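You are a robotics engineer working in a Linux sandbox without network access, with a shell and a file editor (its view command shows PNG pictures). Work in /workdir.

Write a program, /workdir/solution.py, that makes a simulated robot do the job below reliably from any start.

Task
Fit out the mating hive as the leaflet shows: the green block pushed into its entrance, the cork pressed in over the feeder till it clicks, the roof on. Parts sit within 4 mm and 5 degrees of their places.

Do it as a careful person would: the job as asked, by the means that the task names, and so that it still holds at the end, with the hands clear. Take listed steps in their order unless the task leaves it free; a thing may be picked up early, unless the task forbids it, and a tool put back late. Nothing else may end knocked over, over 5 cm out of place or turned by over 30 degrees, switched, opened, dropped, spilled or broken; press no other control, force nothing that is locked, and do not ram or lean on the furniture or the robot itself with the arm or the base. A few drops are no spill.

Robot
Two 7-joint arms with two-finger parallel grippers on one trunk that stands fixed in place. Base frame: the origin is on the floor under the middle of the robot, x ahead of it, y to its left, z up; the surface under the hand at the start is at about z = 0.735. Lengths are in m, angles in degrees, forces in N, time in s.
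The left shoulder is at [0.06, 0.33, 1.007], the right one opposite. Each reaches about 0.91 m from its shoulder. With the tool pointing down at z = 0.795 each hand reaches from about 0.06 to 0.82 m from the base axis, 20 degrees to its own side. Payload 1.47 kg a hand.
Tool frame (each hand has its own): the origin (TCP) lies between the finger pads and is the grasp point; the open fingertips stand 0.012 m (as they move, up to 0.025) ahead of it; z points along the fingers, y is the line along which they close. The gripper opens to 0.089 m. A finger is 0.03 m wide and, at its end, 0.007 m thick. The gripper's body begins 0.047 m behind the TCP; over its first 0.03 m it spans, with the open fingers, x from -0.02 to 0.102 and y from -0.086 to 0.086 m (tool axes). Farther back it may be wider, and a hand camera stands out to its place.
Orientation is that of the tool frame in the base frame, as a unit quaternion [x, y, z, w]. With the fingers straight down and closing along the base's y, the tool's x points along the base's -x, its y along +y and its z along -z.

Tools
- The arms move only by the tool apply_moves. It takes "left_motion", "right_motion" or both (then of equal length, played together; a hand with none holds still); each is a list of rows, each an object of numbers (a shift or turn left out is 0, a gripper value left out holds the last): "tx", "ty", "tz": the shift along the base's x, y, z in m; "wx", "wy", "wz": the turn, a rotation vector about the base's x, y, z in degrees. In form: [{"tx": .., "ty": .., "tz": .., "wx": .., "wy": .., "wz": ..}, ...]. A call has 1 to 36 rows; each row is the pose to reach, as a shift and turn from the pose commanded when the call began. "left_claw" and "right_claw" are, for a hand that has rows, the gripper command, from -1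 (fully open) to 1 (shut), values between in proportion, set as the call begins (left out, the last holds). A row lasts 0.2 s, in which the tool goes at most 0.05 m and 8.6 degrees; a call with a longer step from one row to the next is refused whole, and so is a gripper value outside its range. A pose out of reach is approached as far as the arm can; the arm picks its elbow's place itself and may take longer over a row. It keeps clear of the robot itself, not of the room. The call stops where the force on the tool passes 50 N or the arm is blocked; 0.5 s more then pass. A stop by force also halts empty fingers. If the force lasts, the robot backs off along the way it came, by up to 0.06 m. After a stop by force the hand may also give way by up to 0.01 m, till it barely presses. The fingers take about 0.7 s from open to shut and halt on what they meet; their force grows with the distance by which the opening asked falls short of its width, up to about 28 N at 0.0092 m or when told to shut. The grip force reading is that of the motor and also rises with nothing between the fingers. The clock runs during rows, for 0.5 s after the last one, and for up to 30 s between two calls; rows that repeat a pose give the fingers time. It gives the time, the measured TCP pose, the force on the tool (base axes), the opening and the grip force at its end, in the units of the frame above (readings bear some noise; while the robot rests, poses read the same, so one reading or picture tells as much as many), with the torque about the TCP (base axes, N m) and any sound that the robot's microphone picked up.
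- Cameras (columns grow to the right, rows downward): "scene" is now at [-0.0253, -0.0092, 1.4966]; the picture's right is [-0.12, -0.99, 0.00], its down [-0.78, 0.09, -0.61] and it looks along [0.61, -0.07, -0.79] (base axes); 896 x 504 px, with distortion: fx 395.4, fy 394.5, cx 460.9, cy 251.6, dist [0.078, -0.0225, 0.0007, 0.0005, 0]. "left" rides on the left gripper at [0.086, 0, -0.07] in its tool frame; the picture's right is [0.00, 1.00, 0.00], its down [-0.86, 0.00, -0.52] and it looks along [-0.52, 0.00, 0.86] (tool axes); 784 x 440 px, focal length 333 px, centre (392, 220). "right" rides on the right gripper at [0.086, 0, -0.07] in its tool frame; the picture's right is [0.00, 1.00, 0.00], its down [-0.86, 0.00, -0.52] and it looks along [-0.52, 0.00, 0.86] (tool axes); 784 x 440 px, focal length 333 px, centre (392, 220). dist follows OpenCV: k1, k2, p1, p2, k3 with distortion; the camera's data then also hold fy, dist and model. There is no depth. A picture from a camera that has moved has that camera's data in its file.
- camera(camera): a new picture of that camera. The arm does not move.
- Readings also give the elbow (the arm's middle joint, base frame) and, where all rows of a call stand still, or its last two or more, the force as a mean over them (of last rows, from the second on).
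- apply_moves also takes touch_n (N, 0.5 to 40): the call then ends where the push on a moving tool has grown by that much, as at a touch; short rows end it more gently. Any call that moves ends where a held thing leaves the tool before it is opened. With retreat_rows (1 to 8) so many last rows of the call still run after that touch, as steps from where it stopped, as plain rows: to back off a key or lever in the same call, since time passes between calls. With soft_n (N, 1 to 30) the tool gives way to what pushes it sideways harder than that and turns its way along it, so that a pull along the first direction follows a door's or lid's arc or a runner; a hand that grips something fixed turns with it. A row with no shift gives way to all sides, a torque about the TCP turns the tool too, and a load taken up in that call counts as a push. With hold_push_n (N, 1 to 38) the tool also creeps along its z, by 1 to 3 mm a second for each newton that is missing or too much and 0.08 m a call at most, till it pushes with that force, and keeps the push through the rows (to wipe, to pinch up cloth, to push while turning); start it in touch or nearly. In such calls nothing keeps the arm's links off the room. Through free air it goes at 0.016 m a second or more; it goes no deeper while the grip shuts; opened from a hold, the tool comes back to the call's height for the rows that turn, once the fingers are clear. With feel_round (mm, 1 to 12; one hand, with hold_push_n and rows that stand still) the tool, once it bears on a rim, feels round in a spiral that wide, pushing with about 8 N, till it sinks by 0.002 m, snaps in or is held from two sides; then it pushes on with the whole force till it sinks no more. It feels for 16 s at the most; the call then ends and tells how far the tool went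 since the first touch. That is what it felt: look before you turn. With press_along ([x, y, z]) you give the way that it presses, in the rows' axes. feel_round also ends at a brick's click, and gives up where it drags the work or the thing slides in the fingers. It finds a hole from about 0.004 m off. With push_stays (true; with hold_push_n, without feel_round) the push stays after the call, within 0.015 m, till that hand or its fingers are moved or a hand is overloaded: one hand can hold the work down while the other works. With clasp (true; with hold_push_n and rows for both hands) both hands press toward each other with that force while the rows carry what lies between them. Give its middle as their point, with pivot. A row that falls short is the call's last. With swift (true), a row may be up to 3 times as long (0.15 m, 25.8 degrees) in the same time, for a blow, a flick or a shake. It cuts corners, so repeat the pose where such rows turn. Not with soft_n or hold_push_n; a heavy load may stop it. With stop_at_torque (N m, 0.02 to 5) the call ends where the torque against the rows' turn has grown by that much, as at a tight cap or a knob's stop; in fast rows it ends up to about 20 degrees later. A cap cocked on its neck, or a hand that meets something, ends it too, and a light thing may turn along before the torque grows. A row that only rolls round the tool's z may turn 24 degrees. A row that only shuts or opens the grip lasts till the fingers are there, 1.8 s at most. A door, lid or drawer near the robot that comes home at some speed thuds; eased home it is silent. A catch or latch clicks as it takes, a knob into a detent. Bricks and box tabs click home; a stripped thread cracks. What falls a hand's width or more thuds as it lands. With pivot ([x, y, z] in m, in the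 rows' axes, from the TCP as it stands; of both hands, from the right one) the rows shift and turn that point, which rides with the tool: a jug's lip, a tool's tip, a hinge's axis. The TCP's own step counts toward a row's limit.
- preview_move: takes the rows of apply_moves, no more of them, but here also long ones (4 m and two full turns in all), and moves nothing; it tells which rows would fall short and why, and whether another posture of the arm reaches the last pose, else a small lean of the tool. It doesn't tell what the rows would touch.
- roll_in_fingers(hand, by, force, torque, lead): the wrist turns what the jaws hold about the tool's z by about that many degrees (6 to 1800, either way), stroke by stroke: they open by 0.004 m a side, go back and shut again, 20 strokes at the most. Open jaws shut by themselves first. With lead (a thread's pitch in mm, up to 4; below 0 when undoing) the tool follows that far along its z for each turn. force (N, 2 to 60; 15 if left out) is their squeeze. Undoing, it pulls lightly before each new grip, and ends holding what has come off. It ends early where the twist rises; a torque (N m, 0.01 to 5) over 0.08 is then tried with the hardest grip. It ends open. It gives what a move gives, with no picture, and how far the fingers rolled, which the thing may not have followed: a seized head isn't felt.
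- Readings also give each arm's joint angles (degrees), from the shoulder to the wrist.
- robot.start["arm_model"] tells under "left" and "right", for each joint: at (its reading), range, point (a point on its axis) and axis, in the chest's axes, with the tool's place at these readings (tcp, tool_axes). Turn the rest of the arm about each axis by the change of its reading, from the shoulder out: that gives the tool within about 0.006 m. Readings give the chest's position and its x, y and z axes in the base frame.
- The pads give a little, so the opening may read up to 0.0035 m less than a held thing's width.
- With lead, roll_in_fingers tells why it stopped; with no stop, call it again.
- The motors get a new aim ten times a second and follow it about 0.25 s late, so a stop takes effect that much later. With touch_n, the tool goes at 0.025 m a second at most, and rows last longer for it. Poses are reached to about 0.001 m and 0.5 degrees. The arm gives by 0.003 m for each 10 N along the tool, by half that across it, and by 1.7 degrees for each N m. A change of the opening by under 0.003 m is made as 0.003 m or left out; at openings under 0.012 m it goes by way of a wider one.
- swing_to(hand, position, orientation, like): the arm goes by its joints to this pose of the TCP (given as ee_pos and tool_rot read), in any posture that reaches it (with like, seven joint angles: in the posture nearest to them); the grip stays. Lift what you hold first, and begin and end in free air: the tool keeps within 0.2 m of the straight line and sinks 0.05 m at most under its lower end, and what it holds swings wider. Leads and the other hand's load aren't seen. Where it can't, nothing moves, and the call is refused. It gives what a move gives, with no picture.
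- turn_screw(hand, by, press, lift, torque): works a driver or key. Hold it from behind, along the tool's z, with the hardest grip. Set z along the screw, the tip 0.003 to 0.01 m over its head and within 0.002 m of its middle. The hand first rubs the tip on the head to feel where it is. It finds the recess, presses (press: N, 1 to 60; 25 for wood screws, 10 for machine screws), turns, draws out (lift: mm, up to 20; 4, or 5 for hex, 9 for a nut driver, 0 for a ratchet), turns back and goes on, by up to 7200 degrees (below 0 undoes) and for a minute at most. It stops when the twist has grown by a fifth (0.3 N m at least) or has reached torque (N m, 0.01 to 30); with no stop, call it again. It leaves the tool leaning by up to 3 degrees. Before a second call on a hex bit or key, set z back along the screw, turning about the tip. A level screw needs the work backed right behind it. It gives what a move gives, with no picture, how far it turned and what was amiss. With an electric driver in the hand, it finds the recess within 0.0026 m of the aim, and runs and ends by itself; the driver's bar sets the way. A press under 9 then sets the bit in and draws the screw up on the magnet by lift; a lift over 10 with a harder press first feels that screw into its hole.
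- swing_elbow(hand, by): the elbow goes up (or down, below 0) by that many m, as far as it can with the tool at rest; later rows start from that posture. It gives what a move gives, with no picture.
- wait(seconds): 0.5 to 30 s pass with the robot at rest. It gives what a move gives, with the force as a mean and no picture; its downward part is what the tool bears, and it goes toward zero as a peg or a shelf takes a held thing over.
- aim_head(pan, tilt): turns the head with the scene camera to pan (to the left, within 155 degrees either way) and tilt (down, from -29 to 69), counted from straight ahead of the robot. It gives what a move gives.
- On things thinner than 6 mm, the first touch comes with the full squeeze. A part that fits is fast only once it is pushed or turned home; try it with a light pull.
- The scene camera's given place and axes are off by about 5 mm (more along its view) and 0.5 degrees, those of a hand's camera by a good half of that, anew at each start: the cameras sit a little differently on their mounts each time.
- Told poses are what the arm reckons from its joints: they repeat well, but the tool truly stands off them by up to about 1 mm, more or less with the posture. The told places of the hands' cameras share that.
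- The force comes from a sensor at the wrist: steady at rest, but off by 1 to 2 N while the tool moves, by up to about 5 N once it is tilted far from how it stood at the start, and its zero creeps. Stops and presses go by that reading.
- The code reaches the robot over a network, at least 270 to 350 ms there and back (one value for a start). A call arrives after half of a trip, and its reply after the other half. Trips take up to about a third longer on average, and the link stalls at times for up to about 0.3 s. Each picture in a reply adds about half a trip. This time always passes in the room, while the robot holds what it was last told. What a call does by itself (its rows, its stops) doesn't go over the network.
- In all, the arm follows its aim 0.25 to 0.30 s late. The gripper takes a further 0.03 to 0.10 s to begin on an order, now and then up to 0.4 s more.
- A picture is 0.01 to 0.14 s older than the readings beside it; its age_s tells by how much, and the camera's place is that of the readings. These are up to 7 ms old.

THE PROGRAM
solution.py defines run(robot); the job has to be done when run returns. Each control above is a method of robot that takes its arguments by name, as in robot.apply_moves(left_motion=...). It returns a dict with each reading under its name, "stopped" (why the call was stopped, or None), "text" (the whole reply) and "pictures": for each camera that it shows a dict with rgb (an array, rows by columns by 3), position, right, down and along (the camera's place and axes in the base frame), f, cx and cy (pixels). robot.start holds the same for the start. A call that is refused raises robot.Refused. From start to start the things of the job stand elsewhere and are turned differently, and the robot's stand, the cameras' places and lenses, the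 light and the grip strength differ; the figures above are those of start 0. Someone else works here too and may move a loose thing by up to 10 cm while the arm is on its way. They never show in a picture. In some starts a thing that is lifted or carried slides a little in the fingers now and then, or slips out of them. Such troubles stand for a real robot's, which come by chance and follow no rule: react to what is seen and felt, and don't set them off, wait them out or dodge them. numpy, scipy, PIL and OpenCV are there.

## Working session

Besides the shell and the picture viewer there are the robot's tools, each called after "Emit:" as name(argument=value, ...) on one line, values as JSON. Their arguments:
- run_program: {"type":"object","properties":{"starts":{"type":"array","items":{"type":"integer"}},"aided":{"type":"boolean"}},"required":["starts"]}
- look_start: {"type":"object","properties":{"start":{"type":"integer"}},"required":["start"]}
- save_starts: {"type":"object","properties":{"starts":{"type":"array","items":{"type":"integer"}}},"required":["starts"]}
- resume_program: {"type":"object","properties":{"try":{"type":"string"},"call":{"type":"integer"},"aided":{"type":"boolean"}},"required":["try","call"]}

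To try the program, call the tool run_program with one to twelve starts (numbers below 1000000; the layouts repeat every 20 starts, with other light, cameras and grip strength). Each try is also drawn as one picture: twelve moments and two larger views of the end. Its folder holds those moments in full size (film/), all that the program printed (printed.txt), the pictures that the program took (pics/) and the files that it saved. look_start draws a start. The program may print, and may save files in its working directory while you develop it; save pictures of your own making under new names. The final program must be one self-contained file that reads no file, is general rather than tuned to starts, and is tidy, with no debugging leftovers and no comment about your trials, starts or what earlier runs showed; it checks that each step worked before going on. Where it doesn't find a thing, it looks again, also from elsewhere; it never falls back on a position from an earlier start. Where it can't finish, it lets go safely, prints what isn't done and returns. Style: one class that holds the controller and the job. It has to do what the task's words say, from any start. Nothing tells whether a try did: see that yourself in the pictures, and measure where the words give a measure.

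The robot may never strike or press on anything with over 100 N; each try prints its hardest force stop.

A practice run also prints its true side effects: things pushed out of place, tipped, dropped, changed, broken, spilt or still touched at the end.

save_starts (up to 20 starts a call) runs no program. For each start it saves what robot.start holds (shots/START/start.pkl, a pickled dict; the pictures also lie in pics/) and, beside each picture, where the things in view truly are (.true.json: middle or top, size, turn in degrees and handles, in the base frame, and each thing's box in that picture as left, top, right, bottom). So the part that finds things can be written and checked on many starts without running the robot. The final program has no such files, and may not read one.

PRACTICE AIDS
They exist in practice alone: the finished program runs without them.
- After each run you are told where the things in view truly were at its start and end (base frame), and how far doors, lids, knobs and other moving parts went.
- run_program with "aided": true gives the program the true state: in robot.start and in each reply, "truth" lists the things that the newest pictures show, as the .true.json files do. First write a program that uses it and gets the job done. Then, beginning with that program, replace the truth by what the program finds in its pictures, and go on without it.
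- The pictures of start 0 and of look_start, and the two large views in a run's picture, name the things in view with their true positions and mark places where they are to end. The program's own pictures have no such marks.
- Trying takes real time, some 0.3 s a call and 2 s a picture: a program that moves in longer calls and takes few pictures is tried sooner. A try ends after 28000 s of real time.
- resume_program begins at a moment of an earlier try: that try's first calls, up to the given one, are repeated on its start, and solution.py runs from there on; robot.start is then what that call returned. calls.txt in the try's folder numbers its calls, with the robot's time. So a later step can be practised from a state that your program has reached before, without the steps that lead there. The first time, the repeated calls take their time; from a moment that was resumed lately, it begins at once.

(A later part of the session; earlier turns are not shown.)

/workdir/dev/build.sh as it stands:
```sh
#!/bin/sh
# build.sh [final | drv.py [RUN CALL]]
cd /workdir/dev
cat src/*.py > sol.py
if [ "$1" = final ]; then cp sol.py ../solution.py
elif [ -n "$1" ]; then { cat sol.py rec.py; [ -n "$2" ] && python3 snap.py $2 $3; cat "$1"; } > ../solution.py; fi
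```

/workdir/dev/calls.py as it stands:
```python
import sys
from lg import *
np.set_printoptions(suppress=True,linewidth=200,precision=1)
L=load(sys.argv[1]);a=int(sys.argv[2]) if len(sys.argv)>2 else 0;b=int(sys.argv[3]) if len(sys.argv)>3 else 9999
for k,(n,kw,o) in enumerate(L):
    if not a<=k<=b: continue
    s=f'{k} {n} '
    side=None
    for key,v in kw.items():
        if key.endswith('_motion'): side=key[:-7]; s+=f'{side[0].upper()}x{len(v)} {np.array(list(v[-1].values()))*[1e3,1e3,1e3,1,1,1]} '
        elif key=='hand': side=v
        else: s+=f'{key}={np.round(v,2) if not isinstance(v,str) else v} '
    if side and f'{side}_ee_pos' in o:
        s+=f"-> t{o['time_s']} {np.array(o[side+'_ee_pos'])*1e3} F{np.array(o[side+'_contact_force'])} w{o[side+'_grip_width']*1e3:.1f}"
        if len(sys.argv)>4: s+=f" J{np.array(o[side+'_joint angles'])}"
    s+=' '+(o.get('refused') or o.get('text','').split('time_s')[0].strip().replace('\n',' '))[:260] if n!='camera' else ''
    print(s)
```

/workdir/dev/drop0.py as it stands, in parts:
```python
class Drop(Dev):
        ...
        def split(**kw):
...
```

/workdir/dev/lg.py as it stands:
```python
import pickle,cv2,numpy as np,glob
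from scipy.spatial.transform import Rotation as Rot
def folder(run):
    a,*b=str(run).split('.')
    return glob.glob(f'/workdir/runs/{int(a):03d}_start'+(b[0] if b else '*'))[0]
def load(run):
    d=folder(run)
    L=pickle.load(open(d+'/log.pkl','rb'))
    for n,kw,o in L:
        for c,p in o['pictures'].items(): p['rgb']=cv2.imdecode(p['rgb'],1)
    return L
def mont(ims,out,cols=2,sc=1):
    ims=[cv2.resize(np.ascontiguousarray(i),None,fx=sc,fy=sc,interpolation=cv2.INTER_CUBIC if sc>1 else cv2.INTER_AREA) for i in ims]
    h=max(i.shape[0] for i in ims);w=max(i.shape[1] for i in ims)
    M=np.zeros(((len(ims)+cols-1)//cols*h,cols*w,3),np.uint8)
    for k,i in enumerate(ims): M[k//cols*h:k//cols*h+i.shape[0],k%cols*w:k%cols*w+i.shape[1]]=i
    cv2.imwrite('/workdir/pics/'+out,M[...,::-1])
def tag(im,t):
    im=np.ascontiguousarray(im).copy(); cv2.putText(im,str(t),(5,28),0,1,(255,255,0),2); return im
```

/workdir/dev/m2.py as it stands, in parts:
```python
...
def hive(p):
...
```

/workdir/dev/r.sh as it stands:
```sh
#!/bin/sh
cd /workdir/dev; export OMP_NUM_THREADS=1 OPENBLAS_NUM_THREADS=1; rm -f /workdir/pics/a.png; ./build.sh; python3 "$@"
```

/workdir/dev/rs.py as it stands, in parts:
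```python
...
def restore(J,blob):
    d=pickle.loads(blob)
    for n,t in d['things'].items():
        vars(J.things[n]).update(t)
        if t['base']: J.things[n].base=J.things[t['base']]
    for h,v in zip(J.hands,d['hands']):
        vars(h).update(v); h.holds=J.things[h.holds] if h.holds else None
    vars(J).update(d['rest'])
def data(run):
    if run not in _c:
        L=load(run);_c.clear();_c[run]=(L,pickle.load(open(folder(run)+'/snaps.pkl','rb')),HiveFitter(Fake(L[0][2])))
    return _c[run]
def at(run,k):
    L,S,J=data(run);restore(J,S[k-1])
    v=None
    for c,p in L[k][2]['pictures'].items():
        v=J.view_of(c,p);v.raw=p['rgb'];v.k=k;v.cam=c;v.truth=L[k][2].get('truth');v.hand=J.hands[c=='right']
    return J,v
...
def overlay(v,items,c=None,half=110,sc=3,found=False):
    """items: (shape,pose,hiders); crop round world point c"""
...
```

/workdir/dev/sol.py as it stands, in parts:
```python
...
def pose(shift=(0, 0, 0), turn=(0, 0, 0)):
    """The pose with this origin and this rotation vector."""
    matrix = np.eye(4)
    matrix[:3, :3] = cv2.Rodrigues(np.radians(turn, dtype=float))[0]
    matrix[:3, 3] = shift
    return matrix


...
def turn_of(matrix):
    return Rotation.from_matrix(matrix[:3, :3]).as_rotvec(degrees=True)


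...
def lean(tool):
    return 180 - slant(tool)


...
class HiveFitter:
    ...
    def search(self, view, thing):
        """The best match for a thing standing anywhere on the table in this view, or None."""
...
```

```bash
cd /workdir/dev; grep -A22 "PLAN board" /workdir/runs/020_start23/dev.txt | cut -c1-200; for s in 21 22 24 25 26 30 32 36 38; do echo $s; sed -n '/PLAN board/,/PLAN cork/p' /workdir/runs/020_start$s/dev.txt | grep -E "let go|inspect|obs hive" | cut -c1-150; done
```

```text
165 t392 PLAN board : board right lean 0 cost 0.7  cpu 0
   168 t402 obs board moved 0.7 0.0 sh 0.98 col 0.98 n 277 err -0.1 -1.9 -0.0 yaw -0.3 tilt 0
   171 t413 took w18.1 [-0.3 -0.1 -0.1]
   174 t417 held [0.0 0.0 -0.3 | -0.1 -0.1 -0.0] w18.1 err 1.0 -2.1 0.6 yaw -0.4 tilt 0
   174 t417 obs hive moved 2.2 0.5 sh 0.66 col 0.79 n 372 err -0.0 -2.5 0.8 yaw 0.0 tilt 0
   180 t428 held [-0.2 -0.3 -0.1 | 0.1 0.0 -0.0] w18.1 err 0.5 -1.3 0.2 yaw 0.1 tilt 0
   180 t428 obs hive moved 0.5 0.0 sh 0.70 col 0.77 n 408 err -0.0 -2.2 0.5 yaw 0.0 tilt 0
   186 t438 held [-0.4 0.0 -0.0 | 0.2 0.0 -0.0] w18.1 err -0.1 -2.6 0.1 yaw 0.0 tilt 1
   186 t438 obs hive moved 0.2 0.0 sh 0.69 col 0.77 n 405 err -0.2 -2.3 0.5 yaw 0.0 tilt 0
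   192 t448 held [-0.7 0.3 -0.2 | -0.2 1.4 -0.0] w18.1 err 1.1 -2.6 -0.1 yaw 0.0 tilt 2
   192 t448 obs hive moved 0.2 0.1 sh 0.66 col 0.78 n 385 err -0.3 -2.3 0.7 yaw 0.1 tilt 0
   199 t462 held [0.0 -0.1 -0.0 | -0.0 -0.1 0.0] w18.1 err 0.0 -1.9 0.5 yaw 0.1 tilt 0
   199 t462 obs hive moved 0.1 0.0 sh 0.70 col 0.83 n 399 err -0.2 -2.4 0.7 yaw 0.1 tilt 0
   205 t471 held [0.4 -0.1 4.0 | 0.7 -0.2 0.0] w18.1 err 0.5 -1.7 0.0 yaw 0.0 tilt 1
   205 t471 obs hive moved 0.3 0.0 sh 0.68 col 0.82 n 406 err 0.1 -2.3 0.6 yaw 0.1 tilt 0
   209 t480 let go at [-1.4 -0.1 121.8 | -0.3 0.5 -0.1] [-0.7 -0.4 -1.3]
   214 t486 inspect [-1.3 -0.2 120.9 | -0.0 1.9 0.3] err 0.7 -2.1 -0.3 yaw 0.0 tilt 2 | hive err 0.2 -2.1 0.8 yaw -0.3 tilt 0
214 t486 PLAN cork : cork left lean 0 cost 1.9 to [420.7 -17.5 735.0 | -0.0 -0.0 -90.0] cpu 4
   218 t501 obs cork moved 0.5 0.6 sh 0.77 col 0.91 n 59 err 0.6 1.3 0.0 yaw 6.1 tilt 0
   221 t512 took w29.2 [ 0.  -0.1  0. ]
   224 t518 held [-0.8 0.0 -0.0 | -0.0 -0.4 0.0] w29.2 err 1.0 0.1 0.9 yaw 7.1 tilt 1
   227 t530 let go at [-171.3 -163.0 -0.6 | 0.1 0.0 -6.6] [0.2 0.1 0. ]
230 t535 PLAN cork : cork right lean 0 cost 1.0  cpu 1
21
22
   263 t641 obs hive moved 2.1 0.1 sh 0.63 col 0.70 n 395 err -0.8 -2.1 0.0 yaw -0.5 tilt 0
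   270 t652 obs hive moved 0.2 0.0 sh 0.63 col 0.68 n 401 err -0.7 -2.1 -0.1 yaw -0.5 tilt 0
   273 t660 let go at [0.4 0.2 118.3 | 0.1 0.0 0.0] [-0.5 -0.5 -0.9]
   277 t664 inspect [0.8 0.1 117.2 | -0.0 -0.1 -0.1] err -0.3 -2.1 -0.1 yaw 0.5 tilt 0 | hive err -0.4 -2.3 0.6 yaw -0.4 tilt 0
24
   201 t457 obs hive moved 0.4 0.1 sh 0.59 col 0.77 n 371 err 0.2 -1.2 -0.1 yaw -0.3 tilt 0
   207 t468 obs hive moved 0.3 0.0 sh 0.61 col 0.74 n 384 err 0.0 -1.0 -0.1 yaw -0.4 tilt 0
   210 t476 let go at [0.2 -0.0 117.9 | 0.0 -0.2 -0.4] [ 0.4  0.1 -0.1]
   215 t482 inspect [0.9 -0.2 117.4 | -0.1 -0.1 -0.3] err -0.3 -0.9 -0.3 yaw 0.2 tilt 0 | hive err 0.4 -0.6 0.3 yaw -0.5 tilt 0
25
   189 t463 obs hive moved 1.3 0.3 sh 0.59 col 0.81 n 339 err -0.4 -1.3 -0.4 yaw 0.1 tilt 0
   192 t471 let go at [-0.1 0.4 118.4 | -0.0 -0.3 -0.2] [0.3 0.3 0.3]
   197 t477 inspect [-0.0 0.8 117.5 | -0.1 -0.1 -0.1] err -0.9 -0.4 -0.0 yaw -0.3 tilt 0 | hive err -0.6 -1.5 0.4 yaw -0.2 tilt 0
26
   267 t721 obs hive moved 1.0 0.1 sh 0.61 col 0.66 n 402 err 0.2 -0.1 0.4 yaw -0.0 tilt 0
   270 t730 let go at [0.3 0.3 118.1 | 0.1 0.1 -0.1] [ 1.  -0.9  0.1]
   275 t736 inspect [0.1 0.5 117.1 | 0.1 0.0 -0.1] err -0.5 0.5 -0.2 yaw -0.2 tilt 0 | hive err 0.4 -0.4 0.8 yaw -0.0 tilt 0
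30
   172 t414 obs hive moved 0.9 0.1 sh 0.57 col 0.76 n 348 err -0.2 0.3 -0.3 yaw -0.3 tilt 0
   178 t425 obs hive moved 0.4 0.1 sh 0.56 col 0.77 n 339 err 0.1 0.5 -0.2 yaw -0.3 tilt 0
   181 t433 let go at [-0.1 -0.2 118.2 | 0.1 0.1 -0.2] [0.  0.  0.3]
   186 t440 inspect [0.0 -0.3 117.6 | -0.0 0.0 -0.2] err -0.3 -0.0 -0.1 yaw -0.6 tilt 0 | hive err 0.0 0.6 0.3 yaw -0.4 tilt 0
32
   198 t489 obs hive moved 0.7 0.1 sh 0.62 col 0.79 n 426 err -0.1 -0.2 0.1 yaw 0.5 tilt 0
   201 t497 let go at [0.4 0.7 118.4 | 0.1 -0.2 0.2] [-0.1  0.3 -0.6]
   206 t503 inspect [0.4 -0.1 117.3 | -0.0 0.0 0.4] err -0.6 0.2 0.3 yaw -0.2 tilt 0 | hive err -0.3 -0.2 1.0 yaw 0.4 tilt 0
36
   228 t541 obs hive moved 0.7 0.1 sh 0.61 col 0.74 n 351 err 0.2 0.9 0.0 yaw -0.0 tilt 0
   234 t552 obs hive moved 0.4 0.1 sh 0.64 col 0.68 n 363 err 0.3 1.3 0.1 yaw -0.0 tilt 0
   240 t563 obs hive moved 0.1 0.1 sh 0.64 col 0.73 n 359 err 0.2 1.3 0.1 yaw 0.1 tilt 0
   246 t575 obs hive moved 0.4 0.1 sh 0.64 col 0.71 n 362 err 0.4 1.5 -0.2 yaw 0.1 tilt 0
   249 t584 let go at [-1.0 -0.5 118.3 | 0.0 0.1 0.0] [-0.9 -0.1  2.2]
   254 t590 inspect [0.1 -0.7 117.2 | -0.1 0.1 0.1] err -0.1 1.8 -0.1 yaw 0.2 tilt 0 | hive err 0.8 0.7 0.6 yaw 0.1 tilt 0
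38
   225 t550 obs hive moved 1.0 0.1 sh 0.71 col 0.74 n 378 err 0.7 0.3 0.7 yaw 0.1 tilt 0
   231 t559 obs hive moved 0.1 0.1 sh 0.66 col 0.74 n 362 err 0.8 0.2 0.7 yaw 0.0 tilt 0
   234 t567 let go at [1.1 -1.0 118.0 | -0.3 0.2 0.1] [-0.8  0.1  0.1]
   239 t573 inspect [-0.2 0.2 117.5 | -0.1 0.1 0.1] err 0.8 -0.5 0.4 yaw 0.2 tilt 0 | hive err 0.8 -0.1 0.8 yaw 0.1 tilt 0
```

```bash
cd /workdir/dev; sed -n '/PLAN excluder/,/PIN/p' /workdir/runs/020_start21/dev.txt | head -60| cut -c1-170; python3 calls.py 20.21 62 104 | grep touch | cut -c1-200
```

```text
59 t169 PLAN excluder : excluder right lean 0 cost 0.4  cpu 0
   62 t177 obs excluder moved 1.8 0.2 sh 0.75 col 0.96 n 153 err -0.9 1.3 0.5 yaw -0.3 tilt 0
   65 t184 took w4.0 [-0.1  0.1 -0.2]
   68 t190 held [0.7 -0.3 1.5 | -0.5 -0.9 0.1] w4.0 err -0.6 1.4 -1.2 yaw -0.3 tilt 0
   68 t190 obs hive moved 1.5 0.1 sh 0.84 col 0.90 n 803 err 1.5 0.9 1.0 yaw -0.1 tilt 0
   75 t200 held [-0.2 -0.0 3.8 | -0.2 -0.5 0.1] w4.0 err -2.8 1.7 -3.7 yaw -0.3 tilt 5
   75 t200 obs hive moved 0.1 0.1 sh 0.78 col 0.83 n 748 err 1.5 0.9 1.1 yaw -0.1 tilt 0
   82 t210 held [-0.0 -0.1 0.0 | -0.0 -0.0 0.0] w4.0 err -3.0 1.8 -4.4 yaw 0.1 tilt 5
   82 t210 obs hive moved 0.2 0.1 sh 0.87 col 0.91 n 828 err 1.7 1.0 1.1 yaw -0.1 tilt 0
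   88 t220 held [0.0 -0.1 -0.1 | -0.0 0.2 0.0] w4.0 err -2.8 2.2 -4.3 yaw 0.1 tilt 5
   88 t220 obs hive moved 0.1 0.0 sh 0.87 col 0.90 n 833 err 1.7 1.0 1.1 yaw -0.1 tilt 0
   94 t229 held [0.0 -0.0 -0.1 | 0.0 0.1 0.0] w4.0 err -2.7 2.1 -3.8 yaw 0.1 tilt 5
   94 t229 obs hive moved 0.1 0.0 sh 0.86 col 0.90 n 825 err 1.7 1.0 1.1 yaw -0.1 tilt 0
   100 t238 held [-0.0 0.0 0.0 | 0.0 -0.0 0.0] w4.0 err -2.1 1.7 -3.6 yaw 0.1 tilt 5
   100 t238 obs hive moved 0.2 0.0 sh 0.88 col 0.91 n 840 err 1.8 1.0 1.0 yaw -0.1 tilt 0
!! SETBACK 103 the excluder doesn't go into its place
110 t254 survey cpu 1 hive err -0.9 0.9 1.1 yaw 0.0 tilt 0; rack no truth; leaflet err -19.9 -0.6 1.6 yaw 0.5 tilt 0; excluder err -2.6 0.0 -4.2 yaw -0.3 tilt 5; feeder e
110 t254 PLAN excluder : excluder right lean 1 cost 1.1  cpu 0
   113 t264 held [-0.4 -0.0 -1.4 | 0.1 0.3 -0.1] w4.0 err 4.3 -0.1 4.1 yaw 0.1 tilt 4
   113 t264 obs hive moved 1.5 0.2 sh 0.86 col 0.86 n 856 err 0.6 1.0 0.5 yaw -0.1 tilt 0
   119 t273 held [-0.0 0.3 -0.1 | 0.3 0.0 0.1] w4.0 err 3.9 -0.6 3.7 yaw 0.0 tilt 4
   119 t273 obs hive moved 0.2 0.1 sh 0.84 col 0.82 n 832 err 0.4 1.0 0.5 yaw -0.1 tilt 0
   125 t282 held [-0.3 0.4 8.2 | 0.2 -0.6 -0.1] w4.0 err 5.5 -0.1 -3.8 yaw 0.1 tilt 4
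   125 t282 obs hive moved 0.5 0.1 sh 0.85 col 0.87 n 862 err 0.6 1.5 0.7 yaw -0.1 tilt 0
   132 t292 held [0.0 0.0 0.0 | -0.1 -0.0 -0.1] w4.0 err 5.2 -0.5 -4.3 yaw 0.1 tilt 5
   132 t292 obs hive moved 0.4 0.1 sh 0.86 col 0.89 n 879 err 0.4 1.1 0.7 yaw -0.1 tilt 0
   138 t301 held [-0.4 0.1 1.7 | -0.0 -1.2 -0.0] w4.0 err 7.0 -1.4 -5.9 yaw 0.2 tilt 5
   138 t301 obs hive moved 0.1 0.0 sh 0.85 col 0.86 n 874 err 0.4 1.0 0.6 yaw -0.1 tilt 0
   145 t311 held [-0.4 0.0 1.6 | -0.2 -1.2 -0.0] w4.0 err 8.8 -1.5 -7.9 yaw -0.3 tilt 7
   145 t311 obs hive moved 0.4 0.0 sh 0.85 col 0.87 n 893 err 0.6 1.4 0.6 yaw -0.1 tilt 0
!! SETBACK 149 the excluder doesn't go into its place
   STOP 151 stopped in row 13 (right hand): the held thing left the tool; the commanded pose is now the measured one
!! SETBACK 151 the excluder slipped out of the fingers
   169 t371 PIN excluder [ 515.3 -182.1  785. ] [530.0 -130.6 764.3 | -73.3 -75.3 -92.4] slant 90 err 1.4 0.7 0.1 yaw 1.3 tilt 90 cpu 9
64 apply_moves touch_n=4.0 Rx11 [  0.    0.  -52.6  -0.    0.   -0. ] -> t183.2 [528.6  72.4 850.3] F[-0.1  0.2 -0.2] w21.6 
72 apply_moves touch_n=3.5 Rx36 [   0.     0.  -124.2   -0.    -0.     0. ] -> t197.3 [ 497.8 -233.3  955.2] F[-0.1  0.1 -0.3] w4.0 
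79 apply_moves touch_n=3.5 Rx36 [   0.     0.  -124.5    0.    -0.    -0. ] -> t207.7 [ 497.9 -233.6  954.6] F[-0.2  0.5  0.2] w4.0 
85 apply_moves touch_n=3.5 Rx36 [   0.     0.  -123.5   -0.    -0.     0. ] -> t217.0 [ 498.6 -233.8  954.9] F[-0.4  0.3 -0.1] w4.0 
91 apply_moves touch_n=3.5 Rx36 [   0.     0.  -123.8   -0.     0.    -0. ] -> t226.3 [ 496.5 -233.3  954.3] F[-0.5  0.3  0.1] w4.0 
97 apply_moves touch_n=3.5 Rx36 [   0.     0.  -124.2    0.    -0.     0. ] -> t235.4 [ 497.2 -234.8  954.5] F[-0.1  0.5 -0.1] w4.0 
103 apply_moves touch_n=3.5 Rx36 [   0.     0.  -124.1   -0.     0.    -0. ] -> t244.6 [ 497.7 -232.6  954.4] F[-0.1  0.   0.2] w4.0 
```

```bash
cd /workdir/dev; cat > a1.py <<'E'
# attempts per part
import glob,re,sys
for d in sorted(glob.glob(f'/workdir/runs/{int(sys.argv[1]):03d}_*'),key=lambda d:int(d.split('start')[-1])):
    out=[];n=0;cur=None
    for l in open(d+'/dev.txt'):
        m=re.search(r'PLAN (.*?) : (.*?) (left|right) lean (\d+)',l)
        if m: cur=m.group(2)[:2]+m.group(2)[-1]+m.group(4)+('*' if ' to ' in l else '');n=0
        if 'obs hive' in l or 'obs rack' in l: n+=1
        if 'let go' in l: out.append(f'{cur}:{n}')
        if 'SETBACK' in l: out.append(f'{cur}:{n}!')
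    print(d.split('start')[-1],' '.join(out))
E
python3 a1.py 20 | cut -c1-250
```

```text
20 blk16:2 exr10:1 fer8:1 fr115:1 fr215:1 fr330:1 fr415*:1 fr40:1 bod0:6! bod0:6! bod0:6! bod0:6! bod0:6! bod0:6! bod0:6! bod0:6! bod0:6
21 hie0*:1 blk15*:0 blk12:1 exr0:6! exr1:6! exr1:6! exr1:6! exr1:6! exr1:6! exr1:6! exr1:6!
22 blk0*:0 blk12:1! blk19*:0 blk12:1 exr10:1 fer0:1 fr130*:1 fr10:1 fr240:3 fr330:1 fr330:1! fr30:1 fr415:1 bod0:2 cok0:1 rof0:1
23 blk30:1 exr0:1 fer0*:0 fer0:2 fr115:1 fr215:1 fr330:1 fr40:1 bod0:6 cok0*:0 cok0:1 rof0:0! rof0:1
24 blk16:1 exr0:1 fer0:1 fr10:1 fr215:5 fr315:1 fr40*:1 fr40:1 bod0:2 cok0:1 rof0:1
25 blk8*:0 blk16:0! blk16:1 exr0:1 fer0:1 fr10:1 fr20:1 fr30:1 fr40:1 bod0:1 cok30:1 rof0:1
26 blk22*:0 blk16:1 exr0:0! exr0:1 fer0:1 fr10:0! fr150*:0! fr150*:0 fr10:1 fr20:1 fr30:1 fr40:1 bod15:1 cok15:1 rof0:1
30 blk15*:0 blk16:1 exr0:2 fer0:1 fr10:1 fr20:1 fr315:1 fr40:1 bod15:2 cok0:1 rof0:1
31 blk12*:0 blk16:1! blk20*:0 blk16:1 exr0:3 fer8:1 fr10:1 fr215:1 fr315:0! fr315:0! fr315:0! fr315:0! fr315:0! fr315:0! fr315:0! fr315:0!
32 blk30:0! blk16:1 exr0:1 fer0:1 fr10:1 fr20:1 fr30:1 fr40:0! fr40:1 bod15:1 cok0:1 rof0:2
36 hie0*:1 blk30*:0! blk0*:0 blk12:1 exr0:3 fer8:1 fr10:3 fr215:1 fr330:1 fr430:1 bod0:4 cok15:1 rof0:1
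38 blk16:2 exr0:0! exr0:2 fer0:1 fr10:1 fr20:1 fr30:1 fr40:1! fr40:2 bod0:2 cok0:1 rof0:0! rof0:1
```

```bash
cd /workdir/dev; cat tr.py | head -40; cat > v1.py <<'E'
from rs import *
ims=[]
for k in (68,75,113,145):
    J,v=at('20.21',k);h=v.hand
    ims.append(overlay(v,[],None,(130,220),2))
    print([ (t['centre'],t['tilt'],t['foot_top_z']) for t in v.truth if 'excl' in t['name']],h.pose[:3,3])
mont(ims,'a.png',4,0.75)
E
./r.sh v1.py
```

```text
import json,pickle,numpy as np
from sol import *
def truthposes(things):
    P={};n=0
    for t in things:
        c=np.array(t['centre'])*1000;k=t['name']
        T=pose((c[0],c[1],t['foot_top_z'][0]*1000),(0,0,t['yaw']))
        if k=='hive box':P['hive']=T@shifted(y=20)
        elif k=='wax frame':P[f'frame {n+1}']=T@shifted(z=96);n+=1
        elif k=='queen excluder':P['excluder']=T@shifted(z=103)
        else:P[{'feeder tub':'feeder','entrance block':'block','crown board':'board','hive roof':'roof','cork':'cork','hive leaflet':'leaflet'}.get(k,k)]=T
    return P
def shot(i):
    T={}
    for c in ['scene','left','right']:
        for t in json.load(open(f'/workdir/shots/{i}/pics/000_{c}.true.json'))['things']: T[(t['name'],tuple(t['centre']))]=t
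    P=truthposes(T.values());P['rack']=P['excluder']@shifted(-109,0,-113)
    return pickle.load(open(f'/workdir/shots/{i}/start.pkl','rb')),P
[([0.498, -0.233, 0.928], 0, [0.876, 0.98])] [ 497.53 -231.45  981.41]
[([0.501, -0.234, 0.928], 5, [0.873, 0.984])] [ 497.94 -232.6   982.68]
[([0.492, -0.232, 0.926], 4, [0.871, 0.982])] [ 497.14 -232.06  986.87]
[([0.491, -0.231, 0.935], 7, [0.878, 0.992])] [ 497.95 -232.75  995.37]
```

View /workdir/pics/a.png

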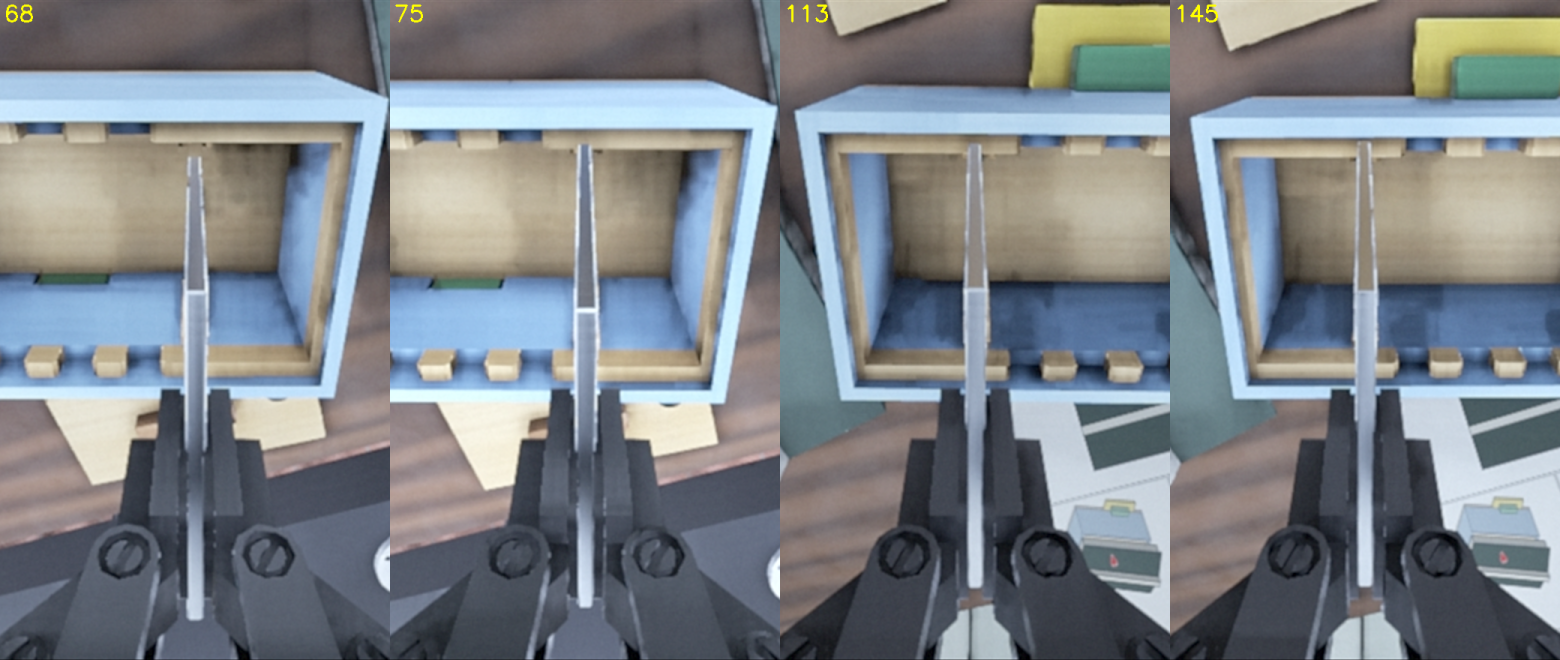

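```bash
cd /workdir/dev; cat > a2.py <<'E'
from rs import *
import sys,glob
for run in sys.argv[1:]:
    L,S,J=data(run)
    for k,(n,kw,o) in enumerate(L):
        if kw.get('touch_n')==3.5 and k in S:
            restore(J,S[k]);h=J.hands['right_motion' in kw];p=h.holds
            if p is None or J.hive.pose is None: continue
            P=inv(J.hive.pose)@p.pose
            if abs(P[0,3])<110 and abs(P[1,3])<20 and P[2,3]-p.seats[0][2,3]>2.5:
                print(run,k,p.name,'lean %.0f'%lean(h.grip.tool),P[:3,3]-p.seats[0][:3,3],turn_of(P))
E
./r.sh a2.py 20.22 20.24 20.30 20.31 20.32 20.36 20.38; sed -n '/PLAN frame 3/,/PIN/p' /workdir/runs/020_start22/dev.txt | head -12 | cut -c1-170;  sed -n '/PLAN frame 2/,/PLAN frame 3/p' /workdir/runs/020_start24/dev.txt | cut -c1-170
```

```text
20.22 87 excluder lean 10 [0.29 0.03 5.3 ] [  -0.22    0.25 -179.72]
20.22 104 feeder lean 0 [0.75 0.3  4.9 ] [ 0.39 -0.21  0.38]
20.22 158 frame 2 lean 40 [ 0.07 -0.52 23.59] [   0.22    0.55 -179.64]
20.22 166 frame 2 lean 40 [ 0.73 -0.8  25.79] [   0.46    0.48 -179.59]
20.22 267 board lean 0 [0.25 1.01 6.51] [-0.05 -0.15  0.05]
20.24 47 excluder lean 0 [ 0.16 -0.2   5.68] [ 0.08 -0.02 -0.18]
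20.24 65 feeder lean 0 [ 0.55 -0.45  5.11] [-0.08 -0.16  0.01]
20.24 102 frame 2 lean 15 [ 0.2  -0.35 24.22] [ 0.22  0.02 -0.14]
20.24 110 frame 2 lean 15 [ 0.2  -0.5  24.46] [ 0.05 -0.02 -0.21]
20.24 118 frame 2 lean 15 [-0.28  1.25 20.54] [ 0.44 -0.11 -0.31]
20.24 126 frame 2 lean 15 [-0.35 -1.33 23.49] [-0.01 -0.06 -0.38]
20.24 204 board lean 0 [ 0.28 -1.09  7.39] [ 0.17  0.05 -0.41]
20.30 62 excluder lean 0 [  0.14  -0.44 105.31] [-0.46 -0.06 -0.27]
20.30 68 excluder lean 0 [ 0.44 -0.91  5.28] [-0.35 -0.15 -0.35]
20.30 85 feeder lean 0 [ 0.65 -0.72  4.4 ] [-0.   -0.28 -0.4 ]
20.30 175 board lean 15 [0.61 0.05 6.63] [ 0.03 -0.31 -0.29]
20.31 91 excluder lean 0 [  0.72   0.04 104.14] [ -0.05   0.2  179.7 ]
20.31 97 excluder lean 0 [  1.25   0.13 103.38] [  0.07   0.35 179.67]
20.31 103 excluder lean 0 [0.18 1.08 5.28] [  0.04  -0.25 179.68]
20.31 121 feeder lean 8 [ 0.31 -0.39  6.29] [-0.08  0.11 -0.33]
20.32 70 excluder lean 0 [ 0.16 -0.3   5.47] [0.14 0.06 0.04]
20.32 87 feeder lean 0 [ 0.02 -0.32  4.92] [ 0.07 -0.03 -0.12]
20.36 93 excluder lean 0 [ -0.03  -0.27 102.61] [  0.24   0.87 179.91]
20.36 99 excluder lean 0 [ -0.1   -0.36 104.84] [ -0.16   0.64 179.91]
20.36 105 excluder lean 0 [0.27 1.1  5.36] [ -0.28   0.81 179.9 ]
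20.36 123 feeder lean 8 [0.44 0.61 5.49] [   0.25    0.01 -179.99]
20.36 143 frame 1 lean 0 [ 0.43 -1.29 21.91] [  0.18   0.81 179.75]
20.36 151 frame 1 lean 0 [ 0.41 -1.36 22.47] [  0.27   0.9  179.79]
20.36 231 board lean 0 [-1.29  0.35  5.46] [-0.24  0.21  0.13]
20.36 237 board lean 0 [-1.88  0.64  6.82] [-0.2   0.61  0.04]
20.36 243 board lean 0 [-0.6   1.92  7.62] [-0.23  0.15  0.04]
20.38 76 excluder lean 0 [ -0.06   0.97 105.19] [  0.11   0.04 179.88]
20.38 82 excluder lean 0 [-0.16  0.61  5.13] [  0.1    0.31 179.96]
20.38 99 feeder lean 0 [0.04 0.14 5.22] [0.08 0.18 0.19]
20.38 203 frame 4 lean 0 [ 0.19 -0.03 23.13] [   0.07    0.69 -179.95]
20.38 228 board lean 0 [ 0.25 -0.99  6.43] [-0.48  0.24  0.17]
179 t422 PLAN frame 3 : frame 3 left lean 30 cost 1.9  cpu 0
   182 t431 obs frame 3 moved 1.9 0.1 sh 1.00 col 1.00 n 121 err -0.1 0.0 0.0 yaw -0.0 tilt 0
   185 t437 took w15.9 [-0.5 -0.2 -0.1]
   188 t443 held [-0.6 0.1 1.6 | -0.0 0.9 0.0] w15.9 err 0.8 0.1 -1.2 yaw -0.4 tilt 0
   188 t443 obs hive moved 1.4 0.1 sh 0.70 col 0.74 n 725 err -0.1 -0.6 0.6 yaw -0.5 tilt 0
   191 t450 held [0.5 -0.1 -1.6 | -0.0 -0.3 0.0] w15.9 err -0.2 -0.4 0.8 yaw -0.5 tilt 1
   193 t456 let go at [-15.7 -0.2 116.1 | -0.6 0.4 -179.9] [-0.3 -0.1  0.9]
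   198 t462 inspect [-16.2 0.1 112.4 | 0.3 -3.5 179.6] err -2.7 -1.5 -2.7 yaw -0.8 tilt 0 | hive err -0.1 -0.4 0.8 yaw -0.4 tilt 0
!! SETBACK 198 the frame 3 doesn't sit right
   216 t520 PIN frame 3 [ 548.8 -184.5  785. ] [549.7 -174.5 850.9 | 0.1 0.0 97.8] slant 0 err -0.3 -1.5 -0.1 yaw -0.2 tilt 0 cpu 13
216 t520 PLAN frame 3 : frame 3 right lean 0 cost 1.3  cpu 0
   218 t539 obs frame 3 moved 0.1 0.0 sh 0.61 col 0.75 n 112 err -0.4 -1.5 -0.0 yaw -0.2 tilt 0
89 t234 PLAN frame 2 : frame 2 right lean 15 cost 1.1  cpu 0
   91 t238 obs frame 2 moved 0.5 0.0 sh 0.95 col 0.99 n 116 err 0.4 -1.0 -0.0 yaw 0.0 tilt 0
   94 t245 took w15.9 [-0.1  0.2 -0.4]
   97 t250 held [0.0 0.0 -0.8 | -0.0 -0.3 0.0] w15.9 err 0.8 -1.1 0.3 yaw 0.2 tilt 0
   97 t250 obs hive moved 0.2 0.0 sh 0.73 col 0.79 n 732 err 0.8 -0.9 0.1 yaw 0.4 tilt 0
   100 t256 held [-0.1 0.0 0.1 | 0.0 0.0 -0.0] w15.9 err 0.7 -1.1 -0.2 yaw 0.3 tilt 1
   105 t263 held [-0.0 -0.0 -0.1 | -0.0 -0.1 0.0] w15.9 err 0.6 -1.8 0.4 yaw 0.3 tilt 0
   105 t263 obs hive moved 0.5 0.0 sh 0.73 col 0.80 n 720 err 0.3 -1.0 0.3 yaw -0.5 tilt 0
   108 t270 held [-0.0 0.0 0.1 | 0.0 0.0 -0.0] w15.9 err 0.8 -0.7 0.4 yaw 0.3 tilt 0
   113 t277 held [-0.1 -0.0 -0.2 | 0.0 -0.1 0.0] w15.9 err 1.2 -1.6 0.1 yaw 0.3 tilt 0
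   113 t277 obs hive moved 0.1 0.0 sh 0.73 col 0.78 n 696 err 0.3 -0.8 0.1 yaw -0.5 tilt 0
   116 t283 held [-0.5 0.1 1.5 | -0.0 -1.0 0.1] w15.9 err -0.7 -1.3 -1.8 yaw 0.2 tilt 0
   121 t291 held [-0.1 -0.0 -0.3 | 0.0 0.2 -0.0] w15.9 err -0.0 -0.7 -1.3 yaw 0.1 tilt 1
   121 t291 obs hive moved 0.1 0.0 sh 0.72 col 0.79 n 690 err 0.4 -0.8 0.1 yaw -0.5 tilt 0
   124 t297 held [0.1 -0.0 -0.2 | 0.0 0.3 -0.0] w15.9 err -0.6 -1.1 -0.7 yaw 0.2 tilt 1
   129 t304 held [-0.4 0.0 0.0 | 0.0 -0.3 -0.0] w15.9 err -0.6 -0.5 -1.2 yaw 0.1 tilt 0
   129 t304 obs hive moved 0.3 0.0 sh 0.71 col 0.77 n 677 err 0.4 -0.8 0.2 yaw -0.5 tilt 0
   132 t311 held [0.2 -0.0 -0.3 | 0.0 0.2 -0.0] w15.9 err -0.0 -0.5 -1.0 yaw 0.2 tilt 1
   134 t316 let go at [-14.1 -0.5 115.1 | -0.1 -0.0 -0.4] [ 0.3 -0.1 -0.1]
   139 t322 inspect [-14.3 -0.7 115.2 | 0.2 0.1 -0.3] err -0.0 -0.9 -0.7 yaw 0.2 tilt 0 | hive err 0.3 -0.9 0.1 yaw -0.5 tilt 0
139 t322 PLAN frame 3 : frame 3 right lean 15 cost 1.0  cpu 0
```

```bash
cd /workdir/dev; for s in 25 32 36 22 31; do echo "== $s"; sed -n '1,/SETBACK/p' /workdir/runs/020_start$s/dev.txt | tail -n +2 | cut -c1-170 | tail -9; done; python3 calls.py 20.25 34 38 | cut -c1-200;  python3 calls.py 20.32 18 22 | cut -c1-200;  python3 calls.py 20.36 30 34 | cut -c1-200
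```

```text
== 25
14 t33 PLAN block : block left lean 8 cost 4.7 to [320.1 6.8 735.0 | 0.0 0.0 -45.0] cpu 4
   17 t72 obs block moved 1.4 0.0 sh 0.87 col 0.94 n 154 err -1.3 0.0 -0.5 yaw -0.4 tilt 0
   20 t83 took w58.0 [0.1 0.1 0.5]
   24 t94 held [0.6 0.8 -1.8 | -0.1 3.0 0.1] w58.0 err 1.6 0.6 2.1 yaw -0.5 tilt 0
   27 t104 let go at [-159.9 -142.2 3.2 | 0.2 0.1 46.8] [ 0.2 -0.1  0.5]
30 t109 PLAN block : block left lean 16 cost 2.0  cpu 1
   33 t117 obs block moved 3.4 0.1 sh 0.95 col 0.98 n 137 err -1.0 0.2 -0.2 yaw -0.1 tilt 0
!! SETBACK 38 the fingers missed the block
== 32
14 t33 PLAN block : block left lean 30 cost 2.8  cpu 1
   17 t70 obs block moved 0.9 0.3 sh 0.74 col 0.99 n 95 err -0.6 0.7 0.0 yaw -0.3 tilt 0
!! SETBACK 22 the fingers missed the block
== 36
14 t33 PLAN block : hive right lean 0 cost 0.2 to [577.3 -183.4 735.4 | -0.0 -0.0 152.2] cpu 20
   16 t66 obs hive moved 0.7 0.1 sh 0.79 col 0.94 n 499 err 0.5 0.9 0.4 yaw 0.2 tilt 0
   19 t72 took w16.1 [-0.4  0.   0.3]
   20 t75 let go at [0.0 0.0 0.0 | 0.0 -0.0 -0.0] [-0.9  1.1  0.6]
   25 t82 obs hive moved 0.6 0.1 sh 0.84 col 0.87 n 568 err 0.5 0.9 0.4 yaw 0.2 tilt 0
25 t82 PLAN block : block left lean 30 cost 10.6 to [422.1 -25.3 735.0 | 0.0 0.0 90.0] cpu 1
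   29 t95 obs block moved 0.8 0.7 sh 0.96 col 0.98 n 80 err -1.1 -1.0 -0.0 yaw 0.5 tilt 0
!! SETBACK 34 the fingers missed the block
== 22
   20 t78 took w58.0 [-0.2  0.3  0.6]
   23 t85 held [0.2 0.5 -0.5 | -0.0 -0.6 -0.0] w58.0 err 0.3 -0.3 1.1 yaw -0.2 tilt 0
   26 t95 let go at [244.1 91.3 0.9 | 0.2 0.2 -7.7] [0.  0.  0.3]
29 t100 PLAN block : block right lean 12 cost 4.1  cpu 1
   33 t111 obs block moved 1.0 0.4 sh 0.86 col 0.99 n 124 err -0.6 -1.1 -0.0 yaw -0.4 tilt 0
   36 t122 took w58.0 [0.2 0.4 0. ]
   39 t127 held [-0.2 -0.0 -2.0 | -0.0 7.1 0.0] w58.0 err 2.1 -0.1 1.5 yaw -0.6 tilt 5
   39 t127 obs hive moved 0.8 0.0 sh 0.88 col 0.95 n 600 err 0.7 -1.4 0.2 yaw -0.4 tilt 0
!! SETBACK 39 the block can't be lined up
== 31
   20 t82 took w58.0 [0.2 0.4 0.5]
   23 t87 held [1.2 -0.2 -0.5 | -0.0 -1.1 0.0] w58.0 err 0.3 -0.5 -0.1 yaw 0.0 tilt 0
   26 t98 let go at [221.0 138.3 -0.2 | -0.1 -0.2 134.6] [0.2 0.1 0. ]
29 t103 PLAN block : block right lean 16 cost 2.5  cpu 1
   32 t113 obs block moved 1.6 0.4 sh 0.76 col 0.94 n 109 err 0.3 1.2 -0.3 yaw 0.4 tilt 0
   35 t124 took w58.0 [ 0.1 -0.1  0.3]
   38 t131 held [0.4 0.0 -2.0 | 0.0 4.2 -0.0] w58.0 err 3.3 0.5 0.6 yaw 0.2 tilt 2
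   38 t131 obs hive moved 1.8 0.1 sh 0.92 col 0.94 n 601 err 1.6 0.7 -0.8 yaw -0.5 tilt 0
!! SETBACK 38 the block can't be lined up
34 apply_moves left_claw=-0.8 Lx4 [-2.9 -1.7  0.6 -0.   0.  -0.1] -> t118.9 [301.2 -11.3 906.3] F[0.1 0.5 0.5] w79.9 
35 apply_moves touch_n=4.0 Lx29 [   0.     0.  -141.9    0.     0.    -0. ] -> t125.5 [301.6 -11.6 764.1] F[0.4 0.4 0.7] w79.9 
36 apply_moves left_claw=1.0 Lx1 [ 0.  0.  0.  0.  0. -0.] -> t127.2 [301.3 -11.5 764.1] F[0.4 0.3 0.8] w0.0 
37 apply_moves left_claw=-0.8 Lx1 [ 0.  0.  0.  0.  0. -0.] -> t128.9 [301.3 -11.5 764.1] F[0.4 0.4 0.7] w79.9 
38 apply_moves Lx3 [ 0. -0. 25.  0.  0. -0.] -> t130.4 [300.8 -11.4 789.1] F[0.4 0.4 0.3] w79.9 
18 apply_moves left_claw=-0.8 Lx4 [ 0.7  1.  -0.2 -0.   0.  -0.3] -> t73.0 [266.1  13.6 907.1] F[ 0.3 -0.3 -0.4] w80.0 
19 apply_moves touch_n=4.0 Lx29 [   0.     0.  -143.8   -0.    -0.    -0. ] -> t79.6 [266.3  12.7 763.4] F[ 0.   0.  -0.1] w80.0 
20 apply_moves left_claw=1.0 Lx1 [ 0.  0.  0. -0. -0. -0.] -> t81.3 [266.5  12.9 763.8] F[0.  0.5 0.4] w0.0 
21 apply_moves left_claw=-0.8 Lx1 [ 0.  0.  0. -0. -0. -0.] -> t82.9 [266.3  13.2 763.9] F[-0.2 -0.1 -0.3] w79.6 
22 apply_moves Lx3 [-0.  0. 25. -0. -0. -0.] -> t84.4 [266.2  13.2 788.1] F[-0.2  0.2 -0.4] w79.6 
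30 apply_moves left_claw=-0.13 Lx4 [ 0.6 -2.   0.8  0.   0.   0.7] -> t98.2 [505.2 283.3 907.3] F[-0.5  0.6  0.3] w50.0 
31 apply_moves touch_n=4.0 Lx29 [   0.     0.  -142.5    0.    -0.     0. ] -> t104.9 [504.9 282.5 764.9] F[-0.3  0.6  0.4] w50.0 
32 apply_moves left_claw=1.0 Lx1 [ 0.  0.  0.  0. -0.  0.] -> t106.4 [505.  282.6 765.2] F[-0.4  0.5  0.3] w0.0 
33 apply_moves left_claw=-0.13 Lx1 [ 0.  0.  0.  0. -0.  0.] -> t107.9 [505.  282.6 765.2] F[-0.3  0.6  0.5] w50.0 
34 apply_moves Lx3 [ 0. -0. 25.  0. -0.  0.] -> t109.5 [505.5 282.7 790. ] F[-0.5  0.4  0.2] w50.0 
```

```bash
cd /workdir/dev; cat > a3.py <<'E'
from lg import *
import sys
run,name,a,b=sys.argv[1:5]
L=load(run)
for k in range(int(a),int(b)+1):
    T=L[k][2].get('truth') or []
    print(k,L[k][0],L[k][2].get('time_s'),[(t['centre'],t['yaw'],t['tilt']) for t in T if name in t['name']])
E
python3 a3.py 20.25 block 32 42;python3 a3.py 20.32 block 16 26;python3 a3.py 20.36 block 28 38; python3 a3.py 20.22 block 35 40
```

```text
32 apply_moves 116.7 [([0.318, 0.005, 0.746], -45.0, 0)]
33 camera None [([0.318, 0.005, 0.746], -45.0, 0)]
34 apply_moves 118.9 [([0.318, 0.005, 0.746], -45.0, 0)]
35 apply_moves 125.5 [([0.376, 0.05, 0.746], -43.0, 0)]
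36 apply_moves 127.2 [([0.376, 0.05, 0.746], -43.0, 0)]
37 apply_moves 128.9 [([0.376, 0.05, 0.746], -43.0, 0)]
38 apply_moves 130.4 [([0.376, 0.05, 0.746], -43.0, 0)]
39 apply_moves 132.5 [([0.376, 0.05, 0.746], -43.0, 0)]
40 apply_moves 137.4 [([0.376, 0.05, 0.746], -43.0, 0)]
41 camera None [([0.376, 0.05, 0.746], -43.0, 0)]
42 apply_moves 141.5 [([0.376, 0.05, 0.746], -43.0, 0)]
16 apply_moves 70.0 [([0.265, -0.01, 0.746], 175.0, 0)]
17 camera None [([0.265, -0.01, 0.746], 175.0, 0)]
18 apply_moves 73.0 [([0.265, -0.01, 0.746], 175.0, 0)]
19 apply_moves 79.6 [([0.29, -0.076, 0.746], 175.0, 0)]
20 apply_moves 81.3 [([0.29, -0.076, 0.746], 175.0, 0)]
21 apply_moves 82.9 [([0.29, -0.076, 0.746], 175.0, 0)]
22 apply_moves 84.4 [([0.29, -0.076, 0.746], 175.0, 0)]
23 apply_moves 86.4 [([0.29, -0.076, 0.746], 175.0, 0)]
24 apply_moves 90.4 [([0.29, -0.076, 0.746], 175.0, 0)]
25 camera None [([0.29, -0.076, 0.746], 175.0, 0)]
26 apply_moves 93.8 [([0.29, -0.076, 0.746], 175.0, 0)]
28 apply_moves 95.0 [([0.499, 0.283, 0.746], 11.0, 0)]
29 camera None [([0.499, 0.283, 0.746], 11.0, 0)]
30 apply_moves 98.2 [([0.499, 0.283, 0.746], 11.0, 0)]
31 apply_moves 104.9 [([0.561, 0.352, 0.746], 3.0, 0)]
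32 apply_moves 106.4 [([0.561, 0.352, 0.746], 3.0, 0)]
33 apply_moves 107.9 [([0.561, 0.352, 0.746], 3.0, 0)]
34 apply_moves 109.5 [([0.561, 0.352, 0.746], 3.0, 0)]
35 apply_moves 111.6 [([0.561, 0.352, 0.746], 3.0, 0)]
36 apply_moves 117.6 [([0.561, 0.352, 0.746], 3.0, 0)]
37 camera None [([0.561, 0.352, 0.746], 3.0, 0)]
38 apply_moves 121.1 [([0.561, 0.352, 0.746], 3.0, 0)]
35 apply_moves 119.9 [([0.425, 0.073, 0.746], 90.0, 0)]
36 apply_moves 122.0 [([0.425, 0.073, 0.746], 90.0, 0)]
37 apply_moves 124.5 [([0.425, 0.072, 0.885], 90.0, 4)]
38 apply_moves 127.2 [([0.624, -0.182, 0.886], 98.0, 5)]
39 camera None [([0.624, -0.183, 0.885], 98.0, 5)]
40 apply_moves 128.9 [([0.624, -0.182, 0.888], 98.0, 5)]
```

```bash
cd /workdir/dev; python3 - <<'E'
from lg import *
L=load('20.20')
print(L[181][2]['text'][:900])
for k in range(178,184): print(k,{a:(b if not isinstance(b,list) else b[-1]) for a,b in L[k][1].items()},L[k][2].get('right_ee_pos'),L[k][2].get('right_tool_rot'))
E
cat > a4.py <<'E'
# move error: told pose against aim, at the ends of free moves
from rs import *
import sys
E=[]
for run in sys.argv[1:]:
    L,S,J=data(run)
    for k,(n,kw,o) in enumerate(L):
        if n=='apply_moves' and k in S and not o.get('stopped'):
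            restore(J,S[k]);h=J.hands['right_motion' in kw]
            A=pose(h.offset)@h.aim
            if norm(h.force)<3: E.append(np.r_[(h.pose-A)[:3,3],turn_of(h.pose@inv(A)),'touch_n' in kw])
E=np.array(E)
for t in (0,1): print(t,(E[:,6]==t).sum(),'mean',E[E[:,6]==t].mean(0),'sd',E[E[:,6]==t].std(0),'p99',np.percentile(abs(E[E[:,6]==t]),99,axis=0))
E
./r.sh a4.py 20.24 20.30 20.36
```

```text
time_s: 432.2
left_ee_pos: [0.33, 0.5296, 1.0793]
left_tool_rot: [1.0, 0.0, 0.001, 0.003]
left_contact_force: [0.0, 0.2, 0.0]
left_wrist_torque: [-0.03, 0.0, 0.01]
left_grip_width: 0.0887
left_finger_force: 0.0
left_joint angles: [-17.4, -28.7, -14.6, 124.5, -6.7, 83.6, -29.5]
left_elbow: [-0.036, 0.3142, 1.288]
right_ee_pos: [0.6504, -0.2238, 0.8958]
right_tool_rot: [0.69, 0.724, 0.004, 0.001]
right_contact_force: [0.0, 0.2, 0.0]
right_wrist_torque: [-0.16, 0.02, 0.04]
right_grip_width: 0.018
right_finger_force: 27.6
right_joint angles: [9.5, 28.3, 0.8, 90.8, -0.2, 60.6, -82.4]
right_elbow: [0.2419, -0.2991, 1.24]
right joints allow a turn about the tool's z of: [280.0, -100.0]
chest position: [-0.0001, 0.0001, 1.0068]
chest axes: [[1.0, 0.0, 0.0], [0.0, 1.0, 0.0], [0.0, 0.0, 1.0]]
head pan, tilt: [-17.7, 46.8]
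stopped in row 7 (right hand): the force on the tool changed by as much as w
178 {'camera': 'right'} None None
179 {'right_motion': {'tx': 0.08950519546223666, 'ty': 0.004594602482281175, 'tz': 0.0006483177766325526, 'wx': -0.02353276491338507, 'wy': 0.06433639013222346, 'wz': 0.14212963048516156}} [0.6505, -0.2241, 0.9127] [0.69, 0.724, 0.004, 0.002]
180 {'right_motion': {'tx': 0.0, 'ty': 0.0, 'tz': 0.0006243089981123831, 'wx': 9.280335211277856e-18, 'wy': -2.3207474314974497e-18, 'wz': 1.9071602132099141e-16}} [0.6503, -0.2242, 0.9124] [0.69, 0.724, 0.004, 0.002]
181 {'touch_n': 3.5, 'right_motion': {'tx': 0.0, 'ty': 0.0, 'tz': -0.029430551278495955, 'wx': 9.280335211277856e-18, 'wy': -2.3207474314974497e-18, 'wz': 1.9071602132099141e-16}} [0.6504, -0.2238, 0.8958] [0.69, 0.724, 0.004, 0.001]
182 {'right_motion': {'tx': 0.0, 'ty': 0.0, 'tz': 0.016275691001867928, 'wx': 9.280335211277856e-18, 'wy': -2.3207474314974497e-18, 'wz': 1.9071602132099141e-16}} [0.6514, -0.2233, 0.9113] [0.69, 0.724, 0.003, -0.002]
183 {'right_motion': {'tx': -0.0898932970150164, 'ty': -0.0043704654151434, 'tz': 0.0, 'wx': 7.45106114103942e-17, 'wy': -1.1181658576355436e-16, 'wz': 1.0427156889653276e-15}} [0.561, -0.2275, 0.9116] [0.69, 0.724, 0.003, -0.002]
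0 486 mean [-0.21 -0.12  0.02  0.01 -0.04 -0.11  0.  ] sd [0.54 0.53 0.42 0.19 0.2  0.18 0.  ] p99 [1.52 1.45 1.22 0.47 0.49 0.51 0.  ]
1 65 mean [-0.24 -0.09 -0.12  0.    0.01 -0.12  1.  ] sd [0.46 0.43 0.44 0.2  0.19 0.16 0.  ] p99 [1.25 1.24 1.06 0.46 0.42 0.46 1.  ]
```

```bash
cd /workdir/dev; python3 - <<'E'
from lg import *
L=load('20.20')
print(L[181][2]['stopped']); print(L[181][2]['text'][850:])
E
```

```text
stopped in row 7 (right hand): the force on the tool changed by as much as was asked; the commanded pose now lies on the row's line, as far along as the tool got
nd): the force on the tool changed by as much as was asked; the commanded pose now lies on the row's line, as far along as the tool got
```

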